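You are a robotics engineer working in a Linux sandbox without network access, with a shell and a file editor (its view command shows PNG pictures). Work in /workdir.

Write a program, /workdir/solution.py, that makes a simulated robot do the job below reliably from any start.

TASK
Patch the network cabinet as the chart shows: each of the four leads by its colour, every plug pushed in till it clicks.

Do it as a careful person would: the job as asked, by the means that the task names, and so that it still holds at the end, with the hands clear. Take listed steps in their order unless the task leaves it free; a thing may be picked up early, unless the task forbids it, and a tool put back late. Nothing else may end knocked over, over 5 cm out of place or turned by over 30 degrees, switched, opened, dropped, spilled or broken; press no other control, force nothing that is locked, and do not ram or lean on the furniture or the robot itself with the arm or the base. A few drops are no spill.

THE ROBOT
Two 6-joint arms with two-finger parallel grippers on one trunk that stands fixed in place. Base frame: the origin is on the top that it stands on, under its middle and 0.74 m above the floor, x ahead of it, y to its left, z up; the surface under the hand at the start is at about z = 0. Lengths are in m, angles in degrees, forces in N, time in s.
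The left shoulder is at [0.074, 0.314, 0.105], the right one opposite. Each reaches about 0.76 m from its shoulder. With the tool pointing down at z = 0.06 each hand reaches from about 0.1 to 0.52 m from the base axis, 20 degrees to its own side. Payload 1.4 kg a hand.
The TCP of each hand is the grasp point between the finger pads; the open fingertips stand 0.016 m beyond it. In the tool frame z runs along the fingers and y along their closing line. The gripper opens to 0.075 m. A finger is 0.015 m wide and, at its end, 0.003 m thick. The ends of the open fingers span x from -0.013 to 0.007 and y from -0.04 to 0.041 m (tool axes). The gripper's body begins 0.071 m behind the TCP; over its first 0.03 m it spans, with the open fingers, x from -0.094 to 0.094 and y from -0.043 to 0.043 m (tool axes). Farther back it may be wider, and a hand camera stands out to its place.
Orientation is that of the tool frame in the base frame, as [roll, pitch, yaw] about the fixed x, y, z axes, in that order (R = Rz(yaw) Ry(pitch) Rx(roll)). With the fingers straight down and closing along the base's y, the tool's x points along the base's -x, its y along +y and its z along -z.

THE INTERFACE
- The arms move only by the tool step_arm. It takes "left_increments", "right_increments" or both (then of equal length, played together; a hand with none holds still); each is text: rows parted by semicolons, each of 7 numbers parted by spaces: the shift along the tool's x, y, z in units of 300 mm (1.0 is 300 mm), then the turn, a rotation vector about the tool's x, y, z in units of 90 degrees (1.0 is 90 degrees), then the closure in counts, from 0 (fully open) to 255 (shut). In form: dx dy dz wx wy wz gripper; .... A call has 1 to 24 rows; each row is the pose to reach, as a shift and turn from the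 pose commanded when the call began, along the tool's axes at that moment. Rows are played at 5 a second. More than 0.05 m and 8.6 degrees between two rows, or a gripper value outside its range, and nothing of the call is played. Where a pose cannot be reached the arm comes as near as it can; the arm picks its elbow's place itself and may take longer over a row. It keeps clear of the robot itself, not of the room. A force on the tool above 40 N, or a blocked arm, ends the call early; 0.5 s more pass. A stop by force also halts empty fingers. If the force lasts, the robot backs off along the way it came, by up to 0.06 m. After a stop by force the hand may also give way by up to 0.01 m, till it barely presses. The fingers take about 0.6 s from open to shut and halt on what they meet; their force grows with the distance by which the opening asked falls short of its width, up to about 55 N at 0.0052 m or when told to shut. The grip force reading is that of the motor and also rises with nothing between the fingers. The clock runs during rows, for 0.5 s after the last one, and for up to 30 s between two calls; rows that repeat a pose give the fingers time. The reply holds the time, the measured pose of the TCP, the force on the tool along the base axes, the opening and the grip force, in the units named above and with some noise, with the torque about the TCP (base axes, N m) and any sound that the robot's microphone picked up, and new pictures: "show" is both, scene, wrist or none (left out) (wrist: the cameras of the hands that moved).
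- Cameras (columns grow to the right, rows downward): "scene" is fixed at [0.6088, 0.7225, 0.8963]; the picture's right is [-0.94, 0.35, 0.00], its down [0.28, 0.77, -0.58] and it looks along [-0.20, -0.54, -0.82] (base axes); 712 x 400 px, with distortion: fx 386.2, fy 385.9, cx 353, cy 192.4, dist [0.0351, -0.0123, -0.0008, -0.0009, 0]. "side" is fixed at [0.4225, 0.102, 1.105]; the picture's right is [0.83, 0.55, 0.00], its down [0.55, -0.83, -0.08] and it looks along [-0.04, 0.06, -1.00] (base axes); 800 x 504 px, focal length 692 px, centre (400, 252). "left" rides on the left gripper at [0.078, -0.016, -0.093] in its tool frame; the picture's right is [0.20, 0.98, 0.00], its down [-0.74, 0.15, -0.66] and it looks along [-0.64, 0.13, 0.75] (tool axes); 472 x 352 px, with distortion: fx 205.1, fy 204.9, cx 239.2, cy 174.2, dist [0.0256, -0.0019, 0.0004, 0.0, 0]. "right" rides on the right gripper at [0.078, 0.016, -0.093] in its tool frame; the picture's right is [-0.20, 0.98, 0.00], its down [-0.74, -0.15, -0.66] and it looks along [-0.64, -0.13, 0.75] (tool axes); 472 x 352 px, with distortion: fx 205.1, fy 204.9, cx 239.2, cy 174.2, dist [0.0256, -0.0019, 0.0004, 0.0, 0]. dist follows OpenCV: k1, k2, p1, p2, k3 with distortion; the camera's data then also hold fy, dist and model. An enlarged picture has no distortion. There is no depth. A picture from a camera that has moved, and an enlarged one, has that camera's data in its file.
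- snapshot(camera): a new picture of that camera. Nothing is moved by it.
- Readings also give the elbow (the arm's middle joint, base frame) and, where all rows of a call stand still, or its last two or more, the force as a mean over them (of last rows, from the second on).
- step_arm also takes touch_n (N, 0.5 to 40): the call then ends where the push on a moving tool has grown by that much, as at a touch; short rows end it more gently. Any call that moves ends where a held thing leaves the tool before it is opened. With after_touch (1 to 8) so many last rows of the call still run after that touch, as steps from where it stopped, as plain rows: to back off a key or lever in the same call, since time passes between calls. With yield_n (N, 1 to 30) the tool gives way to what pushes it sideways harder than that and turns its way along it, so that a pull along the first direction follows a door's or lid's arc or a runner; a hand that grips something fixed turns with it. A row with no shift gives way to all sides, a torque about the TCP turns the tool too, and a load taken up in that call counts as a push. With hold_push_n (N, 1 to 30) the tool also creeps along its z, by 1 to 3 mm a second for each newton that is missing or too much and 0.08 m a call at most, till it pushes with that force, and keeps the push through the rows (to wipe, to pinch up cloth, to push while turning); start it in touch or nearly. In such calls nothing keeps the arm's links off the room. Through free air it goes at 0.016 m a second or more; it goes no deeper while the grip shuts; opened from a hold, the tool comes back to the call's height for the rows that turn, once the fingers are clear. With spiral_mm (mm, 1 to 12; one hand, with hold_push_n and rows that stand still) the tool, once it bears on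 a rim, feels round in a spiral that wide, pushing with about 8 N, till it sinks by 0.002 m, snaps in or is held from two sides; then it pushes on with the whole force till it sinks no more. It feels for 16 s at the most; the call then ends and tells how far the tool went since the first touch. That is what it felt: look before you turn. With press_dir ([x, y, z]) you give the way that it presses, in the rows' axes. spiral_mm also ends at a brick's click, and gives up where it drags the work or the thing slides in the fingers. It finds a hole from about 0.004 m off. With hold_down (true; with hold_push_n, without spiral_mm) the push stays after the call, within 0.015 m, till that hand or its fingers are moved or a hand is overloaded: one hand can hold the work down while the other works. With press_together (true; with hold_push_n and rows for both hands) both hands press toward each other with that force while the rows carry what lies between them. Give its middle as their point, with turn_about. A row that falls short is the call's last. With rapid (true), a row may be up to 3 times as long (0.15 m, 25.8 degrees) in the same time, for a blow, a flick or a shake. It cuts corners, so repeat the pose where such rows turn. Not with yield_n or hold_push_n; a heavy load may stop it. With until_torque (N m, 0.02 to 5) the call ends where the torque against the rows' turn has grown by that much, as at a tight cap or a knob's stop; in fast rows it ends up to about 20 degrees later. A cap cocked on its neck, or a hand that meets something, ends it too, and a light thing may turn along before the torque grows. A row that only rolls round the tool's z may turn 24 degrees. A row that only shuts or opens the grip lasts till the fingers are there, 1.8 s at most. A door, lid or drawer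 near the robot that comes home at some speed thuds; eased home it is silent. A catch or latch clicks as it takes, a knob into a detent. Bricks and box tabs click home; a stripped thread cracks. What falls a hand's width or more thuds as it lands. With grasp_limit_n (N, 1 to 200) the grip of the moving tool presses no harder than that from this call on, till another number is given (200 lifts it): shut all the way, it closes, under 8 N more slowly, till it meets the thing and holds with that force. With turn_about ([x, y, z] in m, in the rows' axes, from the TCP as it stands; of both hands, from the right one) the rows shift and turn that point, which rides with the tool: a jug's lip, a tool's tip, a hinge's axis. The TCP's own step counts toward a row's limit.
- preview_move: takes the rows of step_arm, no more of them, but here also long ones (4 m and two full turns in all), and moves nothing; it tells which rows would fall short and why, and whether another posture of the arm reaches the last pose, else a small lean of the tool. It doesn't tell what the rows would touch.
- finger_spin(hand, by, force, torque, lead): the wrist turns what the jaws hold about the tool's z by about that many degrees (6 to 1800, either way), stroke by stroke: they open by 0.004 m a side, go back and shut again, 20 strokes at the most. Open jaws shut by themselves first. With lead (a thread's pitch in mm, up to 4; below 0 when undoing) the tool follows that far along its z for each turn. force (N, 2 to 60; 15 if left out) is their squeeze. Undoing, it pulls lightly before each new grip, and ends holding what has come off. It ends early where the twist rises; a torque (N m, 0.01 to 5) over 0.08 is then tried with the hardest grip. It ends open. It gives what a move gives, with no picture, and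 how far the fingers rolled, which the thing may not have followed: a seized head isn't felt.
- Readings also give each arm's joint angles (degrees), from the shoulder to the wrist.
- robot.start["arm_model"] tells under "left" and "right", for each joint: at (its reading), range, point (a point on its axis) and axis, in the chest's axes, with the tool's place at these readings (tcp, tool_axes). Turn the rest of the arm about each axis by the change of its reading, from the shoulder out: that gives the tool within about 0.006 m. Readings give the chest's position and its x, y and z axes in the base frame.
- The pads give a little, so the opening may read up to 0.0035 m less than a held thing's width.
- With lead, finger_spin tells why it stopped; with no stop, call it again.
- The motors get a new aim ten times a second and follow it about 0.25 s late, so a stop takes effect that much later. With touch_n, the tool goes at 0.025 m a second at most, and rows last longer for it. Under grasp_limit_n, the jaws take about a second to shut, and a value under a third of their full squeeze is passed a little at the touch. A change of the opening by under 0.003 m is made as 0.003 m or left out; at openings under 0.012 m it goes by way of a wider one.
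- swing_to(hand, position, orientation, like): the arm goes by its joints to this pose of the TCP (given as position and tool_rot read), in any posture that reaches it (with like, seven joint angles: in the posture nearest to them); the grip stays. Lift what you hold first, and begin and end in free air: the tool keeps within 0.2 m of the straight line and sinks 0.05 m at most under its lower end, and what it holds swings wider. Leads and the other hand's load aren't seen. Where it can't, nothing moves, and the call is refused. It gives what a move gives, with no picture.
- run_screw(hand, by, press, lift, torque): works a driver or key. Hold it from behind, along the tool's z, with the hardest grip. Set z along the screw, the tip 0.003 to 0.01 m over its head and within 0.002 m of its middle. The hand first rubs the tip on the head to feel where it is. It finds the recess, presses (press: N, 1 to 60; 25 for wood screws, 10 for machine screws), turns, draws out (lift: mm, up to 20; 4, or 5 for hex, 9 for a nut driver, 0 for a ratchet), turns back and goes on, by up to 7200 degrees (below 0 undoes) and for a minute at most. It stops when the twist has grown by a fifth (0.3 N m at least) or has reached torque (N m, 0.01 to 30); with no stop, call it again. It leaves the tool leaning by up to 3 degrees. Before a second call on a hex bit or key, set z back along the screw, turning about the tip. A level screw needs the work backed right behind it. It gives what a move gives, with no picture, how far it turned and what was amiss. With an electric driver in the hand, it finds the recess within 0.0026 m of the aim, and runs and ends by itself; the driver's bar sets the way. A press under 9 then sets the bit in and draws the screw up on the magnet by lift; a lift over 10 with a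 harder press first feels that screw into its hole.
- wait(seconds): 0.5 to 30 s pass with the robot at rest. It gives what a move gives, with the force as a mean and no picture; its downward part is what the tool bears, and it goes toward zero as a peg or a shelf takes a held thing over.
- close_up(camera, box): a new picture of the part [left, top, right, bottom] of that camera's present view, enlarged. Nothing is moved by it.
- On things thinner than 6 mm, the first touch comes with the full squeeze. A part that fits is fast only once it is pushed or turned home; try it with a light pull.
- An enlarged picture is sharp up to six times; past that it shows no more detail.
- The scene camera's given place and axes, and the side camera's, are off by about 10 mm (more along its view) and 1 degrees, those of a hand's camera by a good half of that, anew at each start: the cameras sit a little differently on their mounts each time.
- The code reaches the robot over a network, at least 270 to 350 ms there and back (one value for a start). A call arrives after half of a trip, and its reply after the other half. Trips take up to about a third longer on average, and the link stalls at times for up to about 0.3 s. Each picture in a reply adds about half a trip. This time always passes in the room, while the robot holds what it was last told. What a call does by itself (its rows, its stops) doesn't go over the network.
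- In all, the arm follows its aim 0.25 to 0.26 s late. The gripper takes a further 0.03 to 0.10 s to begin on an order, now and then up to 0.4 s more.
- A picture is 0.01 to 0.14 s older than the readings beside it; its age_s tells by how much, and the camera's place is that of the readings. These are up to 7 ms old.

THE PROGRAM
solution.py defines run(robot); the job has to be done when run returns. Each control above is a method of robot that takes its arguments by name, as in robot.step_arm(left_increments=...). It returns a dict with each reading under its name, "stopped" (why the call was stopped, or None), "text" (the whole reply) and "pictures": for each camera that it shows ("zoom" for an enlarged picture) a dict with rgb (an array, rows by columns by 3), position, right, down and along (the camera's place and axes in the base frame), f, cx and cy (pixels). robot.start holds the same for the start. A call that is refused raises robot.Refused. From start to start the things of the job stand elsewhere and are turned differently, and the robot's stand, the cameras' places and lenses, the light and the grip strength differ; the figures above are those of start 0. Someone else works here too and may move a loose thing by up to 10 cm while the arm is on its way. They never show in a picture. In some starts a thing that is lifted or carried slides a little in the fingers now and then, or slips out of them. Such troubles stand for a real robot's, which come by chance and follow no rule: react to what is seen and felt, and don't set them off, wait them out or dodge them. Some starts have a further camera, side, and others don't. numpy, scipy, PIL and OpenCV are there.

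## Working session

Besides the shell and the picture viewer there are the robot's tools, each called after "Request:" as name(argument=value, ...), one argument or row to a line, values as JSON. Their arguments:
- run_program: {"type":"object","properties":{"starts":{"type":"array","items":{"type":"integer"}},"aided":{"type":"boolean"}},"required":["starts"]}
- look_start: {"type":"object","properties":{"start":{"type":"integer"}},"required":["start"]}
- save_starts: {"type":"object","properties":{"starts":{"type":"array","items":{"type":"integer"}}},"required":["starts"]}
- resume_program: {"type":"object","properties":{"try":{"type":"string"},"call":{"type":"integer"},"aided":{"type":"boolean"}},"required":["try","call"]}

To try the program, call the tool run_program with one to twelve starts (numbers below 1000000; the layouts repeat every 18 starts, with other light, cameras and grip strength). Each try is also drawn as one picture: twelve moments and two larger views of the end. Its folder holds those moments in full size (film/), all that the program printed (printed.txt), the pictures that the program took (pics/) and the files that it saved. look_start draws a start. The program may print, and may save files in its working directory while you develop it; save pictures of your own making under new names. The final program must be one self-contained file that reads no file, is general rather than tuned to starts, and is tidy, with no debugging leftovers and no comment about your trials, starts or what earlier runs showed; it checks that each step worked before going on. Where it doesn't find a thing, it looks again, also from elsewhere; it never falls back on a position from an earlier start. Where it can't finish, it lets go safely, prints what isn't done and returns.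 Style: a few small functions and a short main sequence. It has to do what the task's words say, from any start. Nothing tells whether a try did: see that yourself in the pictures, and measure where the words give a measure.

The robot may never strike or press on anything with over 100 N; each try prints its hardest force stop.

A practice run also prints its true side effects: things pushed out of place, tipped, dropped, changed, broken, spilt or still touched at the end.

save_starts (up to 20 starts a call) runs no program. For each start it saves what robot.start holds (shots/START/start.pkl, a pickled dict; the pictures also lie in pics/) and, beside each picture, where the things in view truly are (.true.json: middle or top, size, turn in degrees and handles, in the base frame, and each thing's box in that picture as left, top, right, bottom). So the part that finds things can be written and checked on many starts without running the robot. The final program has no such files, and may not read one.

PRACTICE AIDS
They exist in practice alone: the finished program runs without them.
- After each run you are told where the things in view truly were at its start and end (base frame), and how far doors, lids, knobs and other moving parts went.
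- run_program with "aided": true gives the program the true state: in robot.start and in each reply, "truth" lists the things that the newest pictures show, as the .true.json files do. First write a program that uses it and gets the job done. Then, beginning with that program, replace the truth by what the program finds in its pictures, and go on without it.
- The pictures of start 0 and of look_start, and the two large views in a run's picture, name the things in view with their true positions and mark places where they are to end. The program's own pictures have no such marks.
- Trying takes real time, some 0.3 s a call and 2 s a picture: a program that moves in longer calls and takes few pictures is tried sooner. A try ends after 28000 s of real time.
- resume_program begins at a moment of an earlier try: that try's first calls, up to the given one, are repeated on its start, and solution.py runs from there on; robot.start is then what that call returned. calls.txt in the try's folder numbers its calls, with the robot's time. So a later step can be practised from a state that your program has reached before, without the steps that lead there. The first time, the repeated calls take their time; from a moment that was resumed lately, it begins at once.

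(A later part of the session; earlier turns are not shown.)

```bash
cd /workdir; ls; wc -l src/*.py dev/*.py; cat src/a_geometry.py src/b_hand.py
```

```text
dev
pics
runs
shots
solution.py
src
start0
tmp
  191 src/a_geometry.py
  106 src/b_hand.py
  130 src/c_cabinet.py
  115 src/d_calibrate.py
  103 src/e_plug.py
   75 src/f_room.py
   99 src/g_survey.py
  125 src/h_handle.py
   55 dev/aid.py
   27 dev/e1.py
   34 dev/e2.py
   41 dev/e3.py
   22 dev/e4.py
   24 dev/e5.py
   23 dev/e6.py
   15 dev/e7.py
   55 dev/ex.py
   20 dev/hook.py
   45 dev/kin.py
    7 dev/logs.py
   45 dev/off.py
   14 dev/s1.py
   11 dev/s2.py
   12 dev/s3.py
   34 dev/s4.py
    8 dev/s5.py
    7 dev/truth.py
   19 dev/vis0.py
 1462 total
"""Patches the network cabinet as its chart shows.

The arm that faces the cabinet does the work and sees with its hand camera. It takes each plug
from the table with a light grip, turns it nose down between the fingers against the back of the
switch, lines it up over its socket and pushes it in until it clicks.

Lengths are in mm and angles in degrees. The cabinet's frame has u along the rows of sockets, v
from the switch toward the panel and z up from the table.
"""
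import cv2
import numpy as np
from scipy.optimize import least_squares

X, Y, Z = np.eye(3)


class Trouble(Exception):
    """A step has not worked."""


# ------------------------------------------------------------------ geometry

def rotation(vector):
    return cv2.Rodrigues(np.radians(np.asarray(vector, float)))[0]


def turn_of(matrix):
    return np.degrees(cv2.Rodrigues(matrix)[0].ravel())


def unit(vector):
    return vector / np.linalg.norm(vector)


def heading(vector):
    return np.degrees(np.arctan2(vector[1], vector[0]))


def wrap(angle):
    return (angle + 180) % 360 - 180


class Pose:
    """A frame: its origin p and its axes, the columns of R."""

    def __init__(self, p=(0, 0, 0), R=np.eye(3)):
        self.p, self.R = np.asarray(p, float), R

    def __call__(self, points):
        return np.asarray(points, float) @ self.R.T + self.p

    def __matmul__(self, other):
        return Pose(self(other.p), self.R @ other.R)

    def __add__(self, shift):
        return Pose(self.p + shift, self.R)

    def local(self, points):
        return (np.asarray(points, float) - self.p) @ self.R

    def inverse(self):
        return Pose(-self.p @ self.R, self.R.T)

    def toward(self, other, part):
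        return Pose(self.p + part * (other.p - self.p), self.R @ rotation(part * turn_of(self.R.T @ other.R)))

    def apart(self, other):
        return np.linalg.norm(other.p - self.p), np.linalg.norm(turn_of(self.R.T @ other.R))


def upright(x, y, yaw, z=0):
    return Pose((x, y, z), rotation(yaw * Z))


def tool_axes(facing, lean):
    """The fingers point down, the camera is on the side `facing`, and the hand leans to that side."""
    return rotation(facing * Z) @ rotation(lean * Y) @ np.diag([1., -1., -1.])


# ------------------------------------------------------------------ the arm's links

SHOULDER = {'left': np.array([60., 300., 105.]), 'right': np.array([60., -300., 105.])}
LOWEST = np.array([-145., -88., 2., -88., 2., -118.])
HIGHEST = np.array([145., 118., 175., 88., 178., 118.])
FLANGE = np.array([[0., 0., 1.], [0., 1., 0.], [-1., 0., 0.]])


def forward(side, q):
    """The tool's pose at these joint angles, and the frame of the wrist's second joint."""
    R = rotation(q[0] * Z)
    p = SHOULDER[side] + 20 * R[:, 0]
    for angle, link in ((q[1], (0, 0, 264)), (q[2] - 90, (245, 0, 60)), (q[3], (74, 0, 0))):
        R = R @ rotation(angle * Y)
        p = p + R @ link
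    wrist = Pose(p, R)
    R = R @ rotation((90 - q[4]) * Z) @ rotation(q[5] * X)
    return Pose(p + R @ (166.3, 0, -44), R @ FLANGE), wrist


def joints_for(side, pose):
    """The joint angles that put the tool at this pose, or None beyond the arm's length."""
    wrist = pose((-44, 0, -166.3)) - SHOULDER[side]
    swivel = heading(wrist)
    along = rotation(-swivel * Z) @ pose.R[:, 2]
    pitch = (np.arctan2(-along[2], along[0]) + np.pi / 2) % (2 * np.pi) - np.pi / 2
    yaw = np.degrees(np.arcsin(np.clip(along[1], -1, 1)))
    out = np.hypot(wrist[0], wrist[1]) - 20 - 74 * np.cos(pitch)
    up = wrist[2] + 74 * np.sin(pitch)
    upper, fore = 264, np.hypot(245, 60)
    cosine = (out ** 2 + up ** 2 - upper ** 2 - fore ** 2) / (2 * upper * fore)
    if abs(cosine) > 1:
        return None
    bend = np.arccos(cosine)
    shoulder = np.degrees(np.arctan2(out, up) - np.arctan2(fore * np.sin(bend), upper + fore * cosine))
    elbow, pitch = np.degrees(bend + np.arctan2(60, 245)), np.degrees(pitch)
    roll = (rotation(swivel * Z) @ rotation(pitch * Y) @ rotation(yaw * Z)).T @ pose.R @ FLANGE.T
    return np.array([swivel, shoulder, elbow, pitch - shoulder - elbow + 90, 90 - yaw, heading(roll[1:, 1])])


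# ------------------------------------------------------------------ pictures

def camera_pose(picture):
    axes = np.column_stack([picture['right'], picture['down'], picture['along']])
    left, _, right = np.linalg.svd(axes)
    return Pose(1000 * np.asarray(picture['position']), left @ right)


class View:
    """A hand camera's picture without distortion, with the joint readings and the camera's best-known pose."""

    def __init__(self, hand, picture):
        self.f = picture['f']
        self.centre = np.array([picture['cx'], picture['cy']]) - .5
        self.rgb = np.ascontiguousarray(picture['rgb'])
        if picture.get('dist') is not None:
            lens = np.array([[self.f, 0, self.centre[0]], [0, picture['fy'], self.centre[1]], [0, 0, 1]])
            plain = np.array([[self.f, 0, self.centre[0]], [0, self.f, self.centre[1]], [0, 0, 1]])
            maps = cv2.initUndistortRectifyMap(lens, np.asarray(picture['dist'], float), None, plain,
                                               self.rgb.shape[1::-1], cv2.CV_32FC1)
            self.rgb = cv2.remap(self.rgb, *maps, cv2.INTER_CUBIC, borderMode=cv2.BORDER_REPLICATE)
        self.size = np.array(self.rgb.shape[1::-1])
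        self.q = joints_for(hand.side, camera_pose(picture) @ hand.given_mount.inverse())
        self.hand, self.gap, self.play = hand, hand.gap, np.zeros(6)
        self.place()

    def place(self):
        self.tool = forward(self.hand.side, self.q + self.hand.offsets + self.play)[0]
        self.pose = self.tool @ self.hand.mount

    def project(self, points, pose=None):
        local = (pose or self.pose).local(points)
        return self.centre + self.f * local[..., :2] / np.maximum(local[..., 2:], 1)

    def shows(self, points, border=0):
        pixels = self.project(points)
        return np.all((pixels >= border) & (pixels < self.size - 1 - border), axis=-1)

    def ray(self, pixel):
        return self.pose.R @ unit(np.append(np.asarray(pixel) - self.centre, self.f))

    def sample(self, image, points):
        pixels = self.project(points).astype(np.float32)
        return cv2.remap(image, pixels[..., 0], pixels[..., 1], cv2.INTER_LINEAR)

    def covered(self, shapes):
        """The mask of convex shapes, each given by its corners."""
        mask = np.zeros(self.rgb.shape[:2], np.uint8)
        for corners in shapes:
            if self.pose.local(corners)[:, 2].max() > 10:
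                cv2.fillConvexPoly(mask, cv2.convexHull(np.clip(self.project(corners), -9e3, 9e3).astype(np.int32)), 1)
        return mask > 0

    def gripper(self, far_finger=True):
        near = np.sign(self.hand.mount.p[1])
        fingers = [(FINGER + (0, self.gap / 2, 0)) * (1, sign, 1) for sign in (near, -near)[:1 + far_finger]]
        return self.covered([self.tool(shape) for shape in (*fingers, block(-90, 8, -48, 48, -95, -63))])


def block(x0, x1, y0, y1, z0, z1):
    return np.array([(x, y, z) for x in (x0, x1) for y in (y0, y1) for z in (z0, z1)], float)


FINGER = np.vstack([block(-4, 4, -.5, 3.5, 16, 17), block(-95, 8, -1, 22, -65, -51)])


def grid(frame, half_x, half_y, step):
    """Points that cover a rectangle around a frame's origin, as rows (y) by columns (x)."""
    x, y = (step * np.arange(-round(half / step), round(half / step) + 1) for half in (half_x, half_y))
    return frame.p + x[None, :, None] * frame.R[:, 0] + y[:, None, None] * frame.R[:, 1]


# ------------------------------------------------------------------ a hand

PINCH = np.array([-2, 0, 11])  # where the fingers hold a plug that they took from a surface


class Hand:
    """Moves one arm and takes its pictures. Poses are true ones: the readings corrected by `offsets`."""

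    def __init__(self, robot, side):
        self.robot, self.side = robot, side
        self.offsets, self.closure, self.clicked = np.zeros(6), 0, False
        self.read(robot.start)
        self.aim = self.reading
        self.whole = robot.start['pictures'][side]
        self.mount = self.given_mount = self.reading.inverse() @ camera_pose(self.whole)
        self.views = [View(self, self.whole)]

    def read(self, reply):
        roll, pitch, yaw = reply[self.side + '_tool_rot']
        axes = rotation(yaw * Z) @ rotation(pitch * Y) @ rotation(roll * X)
        self.reading = Pose(1000 * np.array(reply[self.side + '_position']), axes)
        self.gap = 1000 * reply[self.side + '_finger_gap']
        self.clicked |= bool(reply.get('heard')) and 'thud' not in str(reply['heard'])
        return reply

    @property
    def q(self):
        return joints_for(self.side, self.reading) + self.offsets

    @property
    def pose(self):
        return forward(self.side, self.q)[0]

    @property
    def target(self):
        """Where the tool is told to be."""
        return forward(self.side, joints_for(self.side, self.aim) + self.offsets)[0]

    def margin(self, pose):
        """How far the joints are from their limits at this pose; below 0 it is out of reach."""
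        q = joints_for(self.side, pose)
        return -90 if q is None else min((q - self.offsets - LOWEST).min(), (HIGHEST - q + self.offsets).min())

    def follow(self, path, **options):
        """Plays a list of joint angles, one a row, and gives the last reply."""
        aims = [forward(self.side, np.clip(q - self.offsets, LOWEST + .5, HIGHEST - .5))[0] for q in path]
        for first in range(0, len(aims), 24):
            steps = [self.aim.inverse() @ aim for aim in aims[first:first + 24]]
            rows = [' '.join('%.5f' % value for value in (*step.p / 300, *turn_of(step.R) / 90)) + ' %d' % self.closure
                    for step in steps]
            reply = self.read(self.robot.step_arm(**{self.side + '_increments': ';'.join(rows)}, **options))
            self.aim = self.reading if reply['stopped'] else self.aim @ steps[-1]
            if reply['stopped']:
                break
        return reply

    def trace(self, poses, **options):
        path = [joints_for(self.side, pose) for pose in poses]
        if any(q is None for q in path):
            raise Trouble('a move is out of reach')
        return self.follow(path, **options)

    def line(self, goal, step=25, **options):
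        return self.trace(straight(self.target, goal, step), **options)

    def settle(self, goal, within=.8, tries=4):
        """Makes up for the soft joints until the tool is at the goal."""
        for _ in range(tries):
            pose, target = self.pose, self.target
            if np.linalg.norm(goal(PINCH) - pose(PINCH)) < within and pose.apart(goal)[1] < 1.5:
                return
            if pose.apart(target)[0] > 14:
                raise Trouble('the hand is held up by something')
            self.line(Pose(target.p + goal.p - pose.p, goal.R @ pose.R.T @ target.R))

    def grip(self, gap, force=200):
        self.closure = int(np.clip(255 * (1 - gap / 75), 0, 255))
        return self.trace([self.target] * 2, grasp_limit_n=force)

    def look(self, at=None, zoom=1):
        """The camera's whole picture, or the part around a point enlarged."""
        if at is None:
            self.views.append(View(self, self.robot.snapshot(camera=self.side)['pictures'][self.side]))
            return self.views[-1]
        size = np.array(self.whole['rgb'].shape[1::-1])
        local = (self.pose @ self.mount).local(at)
        middle = np.array([self.whole['cx'], self.whole['cy']]) + self.whole['f'] * local[:2] / local[2]
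        corner = np.clip(middle - size / zoom / 2, 0, size - size / zoom)
        box = [float(value) for value in (*corner, *corner + size / zoom)]
        return View(self, self.robot.close_up(camera=self.side, box=box)['pictures']['zoom'])


def straight(start, goal, step, turn=7):
    """Poses along a straight line, at most `step` and `turn` apart."""
    length, angle = start.apart(goal)
    count = int(max(length / step, angle / turn)) + 1
    return [start.toward(goal, (i + 1) / count) for i in range(count)]


def by_joints(side, start, goal, step=35, turn=7.5):
    """Joint angles evenly from start to goal, so close that the tool's poses are at most `step` and `turn` apart."""
    poses = [forward(side, q)[0] for q in np.linspace(start, goal, 9)]
    length, angle = 8 * np.max([a.apart(b) for a, b in zip(poses, poses[1:])], axis=0)
    return list(np.linspace(start, goal, int(max(length / step, angle / turn)) + 2)[1:])
```

```bash
cd /workdir; cat src/e_plug.py src/f_room.py
```

```text
# ------------------------------------------------------------------ seeing a plug
# A plug's frame is at the middle of its body, with x toward the nose and y across its width.

def ring(x, radius):
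    return np.array([(x, radius * np.cos(a), radius * np.sin(a)) for a in np.radians(np.arange(0, 360, 30))])


def plug_parts(colour, rolled=False):
    """Corners of a plug's body, of the sleeve behind it and of its nose."""
    half = np.array([14, 6 if colour == 'black' else 7, 6])
    body = np.vstack([block(-1, 1, -1, 1, -1, 1) * (half - .8 + .8 * axis) for axis in (X, Y, Z)])
    nose = np.vstack([block(14, 25.5, -6, 6, -4, 4), block(27, 27, -6, 6, -2.5, 2.5)])
    parts = body, np.vstack([ring(-14, 4), ring(-24, 2.8)]), np.vstack([ring(14, 2.75), ring(24, 2.75)]) if colour == 'black' else nose
    return [part[:, [0, 2, 1]] if rolled else part for part in parts]


def outside(corners, pixels):
    """How far the pixels lie outside the convex outline of the corners; below 0 they are inside."""
    hull = corners[cv2.convexHull(corners.astype(np.float32), returnPoints=False).ravel()]
    normals = (np.roll(hull, -1, axis=0) - hull)[:, ::-1] * (1, -1)
    normals /= np.linalg.norm(normals, axis=1, keepdims=True) + 1e-9
    return (pixels @ normals.T - (hull * normals).sum(axis=1)).max(axis=1)


class Patch:
    """The pixels of a view around a plug, with how much each is of the lead's colour."""

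    def __init__(self, view, shade, hidden, parts, plug, blur):
        self.view, self.parts = view, parts
        scale = view.f / max(view.pose.local(plug.p)[2], 50)
        self.blur = max(blur * scale, .7)
        step = max(int(self.blur), 1)
        corners = view.project(plug(np.vstack(parts)))
        low, high = (np.clip(edge, 0, view.size).astype(int) for edge in (corners.min(0) - 12 * scale, corners.max(0) + 12 * scale))
        pixels = np.mgrid[low[0]:high[0]:step, low[1]:high[1]:step].reshape(2, -1).T
        body, sleeve = (outside(view.project(plug(part)), pixels) for part in parts[:2])
        cable = outside(view.project(plug(np.vstack([ring(-23, 3), ring(-45, 12)]))), pixels)
        keep = (np.minimum(body, sleeve) < 2 * scale + 2 * self.blur) & (cable > self.blur) & ~hidden[pixels[:, 1], pixels[:, 0]]
        self.pixels = pixels[keep]
        seen, free = (cv2.GaussianBlur(each.astype(np.float32), (0, 0), self.blur) for each in (shade * ~hidden, ~hidden))
        self.shade = (seen / (free + 1e-6))[self.pixels[:, 1], self.pixels[:, 0]]
        self.area = (step / scale) ** 2

    def misfit(self, plug):
        """For each pixel, by how much its colour differs from that of a plug at this pose; weighted by its area."""
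        body, sleeve, nose = (.5 - .5 * np.tanh(.85 * outside(self.view.project(plug(part)), self.pixels) / self.blur)
                              for part in self.parts)
        in_front = np.clip(plug.local(self.view.pose.p)[0] - 14, 0, 1)
        return (np.maximum(body, sleeve) * (1 - in_front * nose) - self.shade) * self.area ** .5


def fit_plug(sights, parts, plug, spread, blurs=(4, 2, 1, .4), also=lambda plug: []):
    """Fits a plug's pose to (view, colour map, hidden mask) triples; `spread` is how unsure its shifts and turns are.

    Gives the pose, the area that the colour does not match, and the area seen.
    """
    x, spread = np.zeros(6), np.asarray(spread, float)

    def moved(x):
        return plug @ Pose(x[:3] * spread[:3], rotation(x[3:] * spread[3:]))

    for blur in blurs:
        patches = [Patch(*sight, parts, moved(x), blur) for sight in sights]
        x = least_squares(lambda x: np.concatenate([*(patch.misfit(moved(x)) for patch in patches), .5 * x, also(moved(x))]),
                          x, ftol=1e-3, max_nfev=15).x
    return (moved(x), sum((patch.misfit(moved(x)) ** 2).sum() for patch in patches),
            sum(len(patch.pixels) * patch.area for patch in patches))


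def nose_end(view, plug, parts):
    """The point where the nose's side that faces the camera ends, and the pixel of the first edge along that side."""
    nose = parts[2]
    level = nose[:, 2].max() * np.sign(plug.local(view.pose.p)[2])
    end = np.array([nose[abs(nose[:, 2]) > abs(level) - .01, 0].max(), 0, level])
    start = 15.5 + 2.5 * max(-plug.local(view.pose.p)[0], 0) / abs(plug.local(view.pose.p)[2])
    strip = plug(grid(Pose((start + 9, 0, level)), 9, .45 * nose[:, 1].max(), .1))
    profile = view.sample(np.log(view.rgb.astype(np.float32) + 25), strip).mean(axis=0)
    change = np.linalg.norm(2 * profile[11:-5] - 2 * profile[5:-11] - profile[16:] + profile[10:-6] - profile[6:-10] + profile[:-16], axis=1)
    edges = np.nonzero(change > max(.16, .25 * change.max()))[0]
    if not len(edges):
        return end, None
    steps = np.linalg.norm(profile[4:] - profile[:-4], axis=1)[edges[0] + 2:edges[0] + 14]
    return end, view.project(strip[len(strip) // 2, edges[0] + 4 + steps.argmax()])


def sight(view, colour):
    """The view, its colour map, and the mask of where the fingers hide a plug or cannot be told from it."""
    return view, colour_map(view, colour), view.gripper(False) | view.gripper() & (balanced(view).max(axis=2) < .45)


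def fit_held(view, colour, parts, nose_shows=True):
    """The pose in the tool's frame of the plug between the fingers, or None."""
    sights, spread = [sight(view, colour)], (6, .5, 6, .7, 15, .7)
    starts = [view.tool @ Pose(PINCH, rotation((angle - 90) * Y)) @ Pose(7 * X) for angle in (20, 50, 85)]
    plug, wrong, area = min((fit_plug(sights, parts, start, spread) for start in starts), key=lambda fit: fit[1] / (fit[2] + 1))
    if area < 150 or wrong > .03 * area:
        return None
    end, pixel = nose_end(view, plug, parts)
    if nose_shows and pixel is not None and plug.local(view.pose.p)[0] < 30:
        plug = fit_plug(sights, parts, plug, spread, (.6, .25), lambda plug: (view.project(plug(end)) - pixel)[1:] * 700 / view.f)[0]
    return view.tool.inverse() @ plug

# ------------------------------------------------------------------ moving about

BALLS = np.array([(-25, 0, -10, 10), (-55, 0, -30, 13), (-83, -30, -52, 15), (-83, 30, -52, 15), (-45, -25, -75, 25),
                  (-45, 25, -75, 25), (0, -25, -80, 20), (0, 25, -80, 20), (-35, 0, -120, 45), (50, 0, -100, 18),
                  (88, -12, -100, 18), (88, 12, -100, 18), (-44, 0, -166, 42)], float)  # the hand: centre and radius
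CRUISE = 140  # the height at which the hand travels


class Cell:
    """The working arm and what is known of the things around it."""

    def __init__(self, hand, cabinet):
        self.hand, self.cabinet, self.chart = hand, cabinet, None
        self.plugged = {}

    @property
    def front(self):
        """The heading from the cabinet's back to its front."""
        return heading(-self.cabinet.R[:, 1])

    def boxes(self):
        """The things to keep clear of, each as a frame and the limits of a box in it."""
        boxes = [(Pose(), (-2e3, 2e3, -2e3, 2e3, -99, 0)), (Pose(), (-42, 42, -42, 42, 0, 60)), (Pose(), (-22, 22, -22, 22, 0, 900)),
                 (Pose(SHOULDER['left']), (-40, 40, -40, 40, -105, 30)), (Pose(SHOULDER['right']), (-40, 40, -40, 40, -105, 30))]
        walls = (-150, 150, -95, -92), (-150, 150, 92, 95), (-150, -147, -95, 95), (147, 150, -95, 95)
        boxes += [(self.cabinet, (*wall, 0, 25)) for wall in walls] + [(self.cabinet, (*box, 0, FACE)) for box in (SWITCH, PANEL, SUPPLY)]
        boxes += [(self.cabinet @ Pose(socket_place(name)), (-7, 7, -6, 6, 0, 50)) for name in self.plugged]
        return boxes + ([(self.chart @ BOARD, (-225, 225, 0, 315, -150, 8))] if self.chart else [])

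    def room(self, points):
        """How far these points are from the nearest thing."""
        gaps = []
        for frame, limits in self.boxes():
            local = frame.local(points)
            gaps.append(np.linalg.norm(np.maximum(np.maximum(limits[::2] - local, local - limits[1::2]), 0), axis=-1))
        return np.min(gaps, axis=0)

    def clearance(self, q):
        """The room around the hand, but for its fingertips, and the wrist at these joint angles."""
        tool, wrist = forward(self.hand.side, q)
        points = np.vstack([tool(BALLS[:, :3]), wrist((-74, 0, 0))])
        return (self.room(points) - np.r_[BALLS[:, 3], 40]).min()

    def allows(self, pose, room=2):
        return self.hand.margin(pose) > 1.5 and self.clearance(joints_for(self.hand.side, pose)) > room

    def raised(self, pose, height, inward=0):
        """The pose lifted to a height and drawn toward the shoulder, leaning outward as far as the arm needs."""
        out = unit((pose.p - SHOULDER[self.hand.side]) * (1, 1, 0))
        place = pose.p + max(height - pose.p[2], 0) * Z - inward * out
        for lean in (0, 5, -5, 10, -10, 15, 20, 25, 30, 40, 50):
            lifted = Pose(place, rotation(lean * np.cross(out, Z)) @ pose.R)
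            if self.hand.margin(lifted) > 1:
                return lifted
        return None

    def travel(self, goal, height=CRUISE):
        """Goes up, across and down to the goal, drawing the arm in where the chart is in the way."""
        side, start = self.hand.side, self.hand.target
        best = (-np.inf, None)
        for inward in ((0, 0), (0, 70), (70, 0), (70, 70), (70, 150), (150, 70), (150, 150), (230, 230)):
            stops = [start, self.raised(start, height), self.raised(start, height, inward[0]),
                     self.raised(goal, height, inward[1]), self.raised(goal, height), goal]
            stops = [joints_for(side, stop) for stop in stops if stop]
            legs = [by_joints(side, a, b) for a, b in zip(stops, stops[1:]) if abs(a - b).max() > .05]
            path = sum(legs, [])
            room = min(self.clearance(q) for q in [stops[-1], *path])
            best = max(best, (room, path), key=lambda each: each[0])
            if room > min(20, self.clearance(stops[0]) - 1, self.clearance(stops[-1]) - 1):
                break
        if best[0] < min(0, self.clearance(joints_for(side, start)) - 2):
            raise Trouble('the way is blocked')
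        if best[1] and self.hand.follow(best[1])['stopped']:
            raise Trouble('the arm was stopped on its way')
```

```bash
cd /workdir; cat src/h_handle.py dev/s4.py dev/aid.py dev/hook.py
```

```text
# ------------------------------------------------------------------ handling a plug

LIGHT, FIRM = 4, 50  # grips: a plug can turn in the light one
GRIP_AT = np.array([-7, 0, 0])  # the point of a plug that is pinched


def pinching(point, axes):
    """The tool's pose with its pinch at a point."""
    return Pose(point - axes @ PINCH, axes)


def best_grasp(cell, plug, most=np.inf):
    """The cost and pose of the best grasp. Below a cost of 20 the camera is over the nose and the hand is about upright."""
    options = [(reverse / 4 + max(2.2 * lean, -lean / 2) + 1.2 * abs(aside) + abs(skew) / 2.5, reverse + skew, lean, aside)
               for reverse in (0, 180) for skew in (0, -14, 14, -28, 28) for lean in (0, -8, 6, -16, 14, -24, 22, 30, 40)
               for aside in (0, -8, 8, -16, 16)]
    for cost, turn, lean, aside in sorted(option for option in options if option[0] < most):
        facing = heading(plug.R[:, 0]) + turn
        grasp = pinching(plug(GRIP_AT), rotation(aside * upright(0, 0, facing).R[:, 0]) @ tool_axes(facing, lean))
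        if cell.allows(grasp) and cell.allows(grasp + 22 * Z):
            return cost, grasp
    return np.inf, None


def take(cell, grasp):
    """Sets the fingers down around a plug, grips it lightly and lifts it."""
    hand = cell.hand
    hand.line(grasp + 14 * Z)
    hand.settle(grasp + 14 * Z, 1.2, 3)
    hand.line(hand.target + (-19 * Z), 5, touch_n=8)
    hand.line(Pose(hand.target.p * (1, 1, 0) + hand.pose.p[2] * Z, hand.target.R))
    hand.grip(0, LIGHT)
    hand.line(hand.target + 20 * Z, 10)


class Held:
    """The plug between the fingers: its pose in the tool's frame, as last seen."""

    def __init__(self, hand, colour):
        self.hand, self.colour = hand, colour
        self.rolled = colour != 'black' and hand.gap < 13.2  # gripped by its broad faces
        self.parts = plug_parts(colour, self.rolled)
        self.measure()

    def measure(self, nose_shows=True):
        gap = self.hand.gap
        self.pose = 9 < gap < 16 and fit_held(self.hand.look(self.hand.pose((0, 0, 15)), 2.8), self.colour, self.parts, nose_shows)
        if not self.pose:
            raise Trouble('the plug is not in the hand')
        self.tip = self.pose(self.parts[2][:, 0].max() * X)
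        self.angle = heading(self.pose.R[[2, 0], 0])  # from the fingers' direction toward the camera's side

    def tip_at(self, point, facing, tilt=0):
        """The tool's pose that has the plug's tip at a point and its nose `tilt` from straight down."""
        axes = tool_axes(facing, self.angle - tilt)
        return Pose(point - axes @ self.tip, axes)


def turn_nose_down(cell, held, u, beyond):
    """Sets the plug's tip against the back of the switch and carries the hand over it, `beyond` farther than upright."""
    hand, back = cell.hand, cell.cabinet.R[:, 1]
    tilt = min(47, held.angle - 12)
    spot = cell.cabinet((u, SWITCH[3] + 4 + 2 * held.rolled, FACE - 12))
    start = held.tip_at(spot, cell.front, tilt)
    cell.travel(start + 12 * back + 22 * Z, 110)
    hand.settle(start + 12 * back + 22 * Z, 1.5)
    start = start + (hand.target.p - hand.pose.p)
    reach = start(PINCH) - start(held.tip)
    path = [hand.target, start]
    for part in (.25, .5, .75, 1):
        pinch = start(held.tip) + rotation(part * tilt * cell.cabinet.R[:, 0]) @ reach - beyond * part ** .5 * (back + .3 * Z)
        path.append(pinching(pinch, tool_axes(cell.front, 14 + (held.angle - tilt - 14) * (1 - part ** 2))))
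    path += [path[-1] + (beyond + 6) * back, path[-1] + (beyond + 8) * back + 26 * Z]
    hand.trace(sum((straight(a, b, 4, 4) for a, b in zip(path, path[1:])), []))
    held.measure()


def locate_socket(cell, name):
    """Where the hand has to think the socket, by the sockets that its camera sees from here."""
    view, place = cell.hand.look(), cell.cabinet(socket_place(name))
    free = [each for each in SOCKETS if each not in cell.plugged and view.shows(cell.cabinet(socket_place(each)), 10)]
    sockets = {each: find_socket(view, cell.cabinet, each, 6) for each in free}
    sockets = {each: pixel for each, pixel in sockets.items() if pixel is not None}
    if name not in sockets and len(sockets) < 2:
        raise Trouble('the socket is not to be seen')
    believed = view.tool
    correct(view, cell.cabinet, sockets)
    return believed(view.tool.local(place))


def press(hand, force, **options):
    """Pushes straight down and tells whether something has clicked."""
    hand.trace([hand.target] * 10, hold_push_n=force, press_dir=[float(part) for part in hand.aim.R.T @ -Z], **options)
    hand.aim = hand.reading
    return hand.clicked


def insert(cell, held, name):
    """Lines the upright plug up over its socket and pushes it in. Tells whether it has clicked."""
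    hand, socket = cell.hand, cell.cabinet(socket_place(name))
    side = 90 * np.sign(SOCKETS[name][0])
    turns = (side, -side) if held.rolled else (0, side / 3, -side / 3) if name in ROUND else (0,)
    facings = [cell.front + turn for turn in turns if all(cell.allows(held.tip_at(socket + z * Z, cell.front + turn), -8) for z in (-12, 14))]
    if not facings:
        raise Trouble('the socket is out of reach')
    hand.grip(0, FIRM)
    cell.travel(held.tip_at(socket + 13 * Z, facings[0]), 105)
    held.measure()
    hand.settle(held.tip_at(socket + 12 * Z, facings[0]), 2)
    socket = locate_socket(cell, name)
    note('hover', held, socket)
    hand.settle(held.tip_at(socket + 3 * Z, facings[0]), .7)
    hand.clicked = False
    hand.line(hand.target + (-9 * Z), 3, touch_n=5)
    note('touch', held, socket)
    press(hand, 26, spiral_mm=4)
    note('pushed', held, socket)
    return hand.clicked


def let_go(hand):
    hand.grip(30)
    hand.line(hand.target @ Pose(-35 * Z), 10)
def table_fit(cell, colour, plug):
    s = [sight(cell.hand.look(plug.p, 2.5), colour)]; fits = []
    for flip in (0, 180):
        for rolled in (0, 1):
            fits.append(fit_plug(s, plug_parts(colour, rolled), plug @ upright(0, 0, flip), (10, 10, 3, 15, 8, 15)))
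    p, e, a = min(fits, key=lambda f: f[1] / (f[2] + 1)); print('   fit %.1f/%d' % (e, a), cell.cabinet.local(p.p), 'az %d' % wrap(heading(p.R[:, 0]) - cell.front), 'pitch %d roll %d' % tuple(np.degrees(np.arcsin(p.R[2, :2]))), [round(f[1], 1) for f in fits])
    return p
def lead(cell, colour, u, names):
    h = cell.hand; cell.colour = colour
    for name in names:
        ps = [p for p, t in true_plugs(cell, colour, fixed_shot(cell)) if t > 30]
        plug = min(ps, key=lambda p: best_grasp(cell, p)[0])
        h.grip(32)
        if name == names[1]:
            cell.travel(forward(h.side, lookout(h, plug.p, 150))[0]); plug = table_fit(cell, colour, plug)
        cost, grasp = best_grasp(cell, plug)
        print(colour, name, 'cost', cost)
        if cost > 20: return
        cell.travel(cell.raised(grasp + 35 * Z, 0)); plug = table_fit(cell, colour, plug)
        cost, grasp = best_grasp(cell, plug)
        take(cell, grasp); held = Held(h, colour); note('lifted', held)
        for beyond in (8, 12):
            turn_nose_down(cell, held, u, beyond); note('turned', held)
            if held.angle < 33: break
        ok = insert(cell, held, name); let_go(h)
        if not ok: return
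        cell.plugged[name] = colour; h.clicked = False
        cell.travel(cell.raised(h.target, 160, 60)); fixed_shot(cell, cell.cabinet.p, 1.7); fixed_shot(cell, cell.cabinet.p, 2, 'scene')
@guarded
def run(robot):
    cell, plan = prepare(robot)
    for colour, u in (('green', -40), ('red', 60), ('yellow', -100), ('black', 100)):
        try: lead(cell, colour, u, plan[colour])
        except Trouble as t: print('TROUBLE', t); let_go(cell.hand)
CELL = None
def truth_pose(robot, name):
    t = [t for t in robot.start['truth'] if t['name'] == name][0]
    return upright(t['centre'][0] * 1e3, t['centre'][1] * 1e3, t['yaw'])
def fixed_shot(cell, at=None, zoom=1, cam=None):
    """a picture from a fixed camera"""
    r = cell.hand.robot; cam = cam or ('side' if 'side' in cell.fixed else 'scene'); c = cell.fixed[cam]
    if at is None: return r.snapshot(camera=cam)
    size = np.array(c['rgb'].shape[1::-1]); l = camera_pose(c).local(at); m = np.array([c['cx'], c['cy']]) + c['f'] * l[:2] / l[2]
    k = np.clip(m - size / zoom / 2, 0, size - size / zoom)
    return r.close_up(camera=cam, box=[float(v) for v in (*k, *k + size / zoom)])
def true_plugs(cell, colour, reply):
    M = cell.cabinet @ cell.T.inverse()
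    return [(M @ upright(*np.array(t['centre'][:2]) * 1e3, t['yaw'] - 90, t['centre'][2] * 1e3) @ Pose(-1.5 * X), t['tilt']) for t in reply['truth'] if t['name'] == colour + ' plug']
def prepare(robot):
    global CELL
    cell, plan = survey(robot); CELL = cell
    cell.T = truth_pose(robot, 'network cabinet'); cell.fixed = {k: v for k, v in robot.start['pictures'].items() if k in ('side', 'scene')}
    return cell, plan
def note(tag, held=None, socket=None):
    cell = CELL; h = cell.hand; o = fixed_shot(cell, h.pose.p, 4)
    ps = sorted(true_plugs(cell, cell.colour, o), key=lambda p: np.linalg.norm(p[0].p - h.pose.p))
    out = [' ', tag]
    if held: out += ['held', held.pose.p, '%.0f' % held.angle, 'R' * held.rolled]
    if socket is not None: out += ['tip', cell.cabinet.R.T @ (h.pose(held.tip) - socket)]; h.look(socket + 8 * Z, 4)
    if ps:
        lean = np.degrees(np.arcsin(-unit(h.pose.R[:, 0] * (1, 1, 0)) @ h.pose.R[:, 2]))
        out += ['| true', cell.cabinet.local(ps[0][0](1.5 * X)).round(), h.pose.local(ps[0][0](1.5 * X))[::2].round(), 'lean %.0f tilt %d' % (lean, ps[0][1])]
    print(*out, 'CLICK' * h.clicked)
def restore(robot, run, upto, colour):
    """the cell as it was at a call of an earlier run"""
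    global CELL
    import types
    L = []
    for r, n in (run if isinstance(run, list) else [(run, upto)]):
        with open(f'/workdir/runs/{r}/log.pkl', 'rb') as f:
            L += [pickle.load(f) for _ in range(n + 1)][bool(L):]
    first = run[0][0] if isinstance(run, list) else run
    r0 = types.SimpleNamespace(start=L[0][2]); T = truth_pose(r0, 'network cabinet')
    side = min(SHOULDER, key=lambda s: abs(T.local(SHOULDER[s])[0])); h = Hand(r0, side); h.robot = robot
    for n, k, o in L[1:]:
        if side + '_position' in o: h.read(o)
        if side + '_increments' in k:
            r = np.array(k[side + '_increments'].split(';')[-1].split(), float); h.closure = int(r[6])
            h.aim = h.reading if o['stopped'] or 'hold_push_n' in k else h.aim @ Pose(r[:3] * 300, rotation(r[3:6] * 90))
    h.offsets, mp, mR, cp, cR = pickle.load(open(f'/workdir/runs/{first}/cal.pkl', 'rb')); h.mount = Pose(mp, mR)
    cell = CELL = Cell(h, Pose(cp, cR)); cell.T = T; cell.colour = colour
    cell.chart = cell.cabinet @ T.inverse() @ truth_pose(r0, 'patch chart') @ Pose(-91 * Y)
    cell.fixed = {k: v for k, v in L[0][2]['pictures'].items() if k in ('side', 'scene')}
    return cell
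def quick(tag):
    cell = CELL; h = cell.hand; o = fixed_shot(cell, h.pose.p, 4)
    p, t = min(true_plugs(cell, cell.colour, o), key=lambda p: np.linalg.norm(p[0].p - h.pose.p)); c = p(1.5 * X)
    lean = np.degrees(np.arcsin((cell.cabinet.R.T @ h.pose.R[:, 2])[1]))
    print(' ', tag, 'cmd', cell.cabinet.local(h.target(PINCH))[1:], 'is', cell.cabinet.local(h.pose(PINCH))[1:], 'lean %.0f' % lean, 'plug', cell.cabinet.local(c)[1:], 'tilt', t, 'in tool', h.pose.local(c)[::2], 'droop %.0f' % (lean + t))
# ---- development hooks
import pickle, time
np.set_printoptions(suppress=True, precision=1, linewidth=250)
LOG = []
class Spy:
    def __init__(s, robot):
        s.r = robot; s.start = robot.start; s.Refused = robot.Refused; s.n = 0; s.last = robot.start; s.f = open('log.pkl', 'wb')
        pickle.dump(('start', {}, robot.start), s.f)
    def __getattr__(s, name):
        def call(**kw):
            o = getattr(s.r, name)(**kw); s.n += 1; s.last = o
            pickle.dump((name, kw, o), s.f); s.f.flush()
            return o
        return call
import traceback
def guarded(main):
    def run(robot):
        try: main(Spy(robot))
        except Exception: print(''.join(traceback.format_exc().splitlines(True)[-5:])[-500:])
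    return run
```

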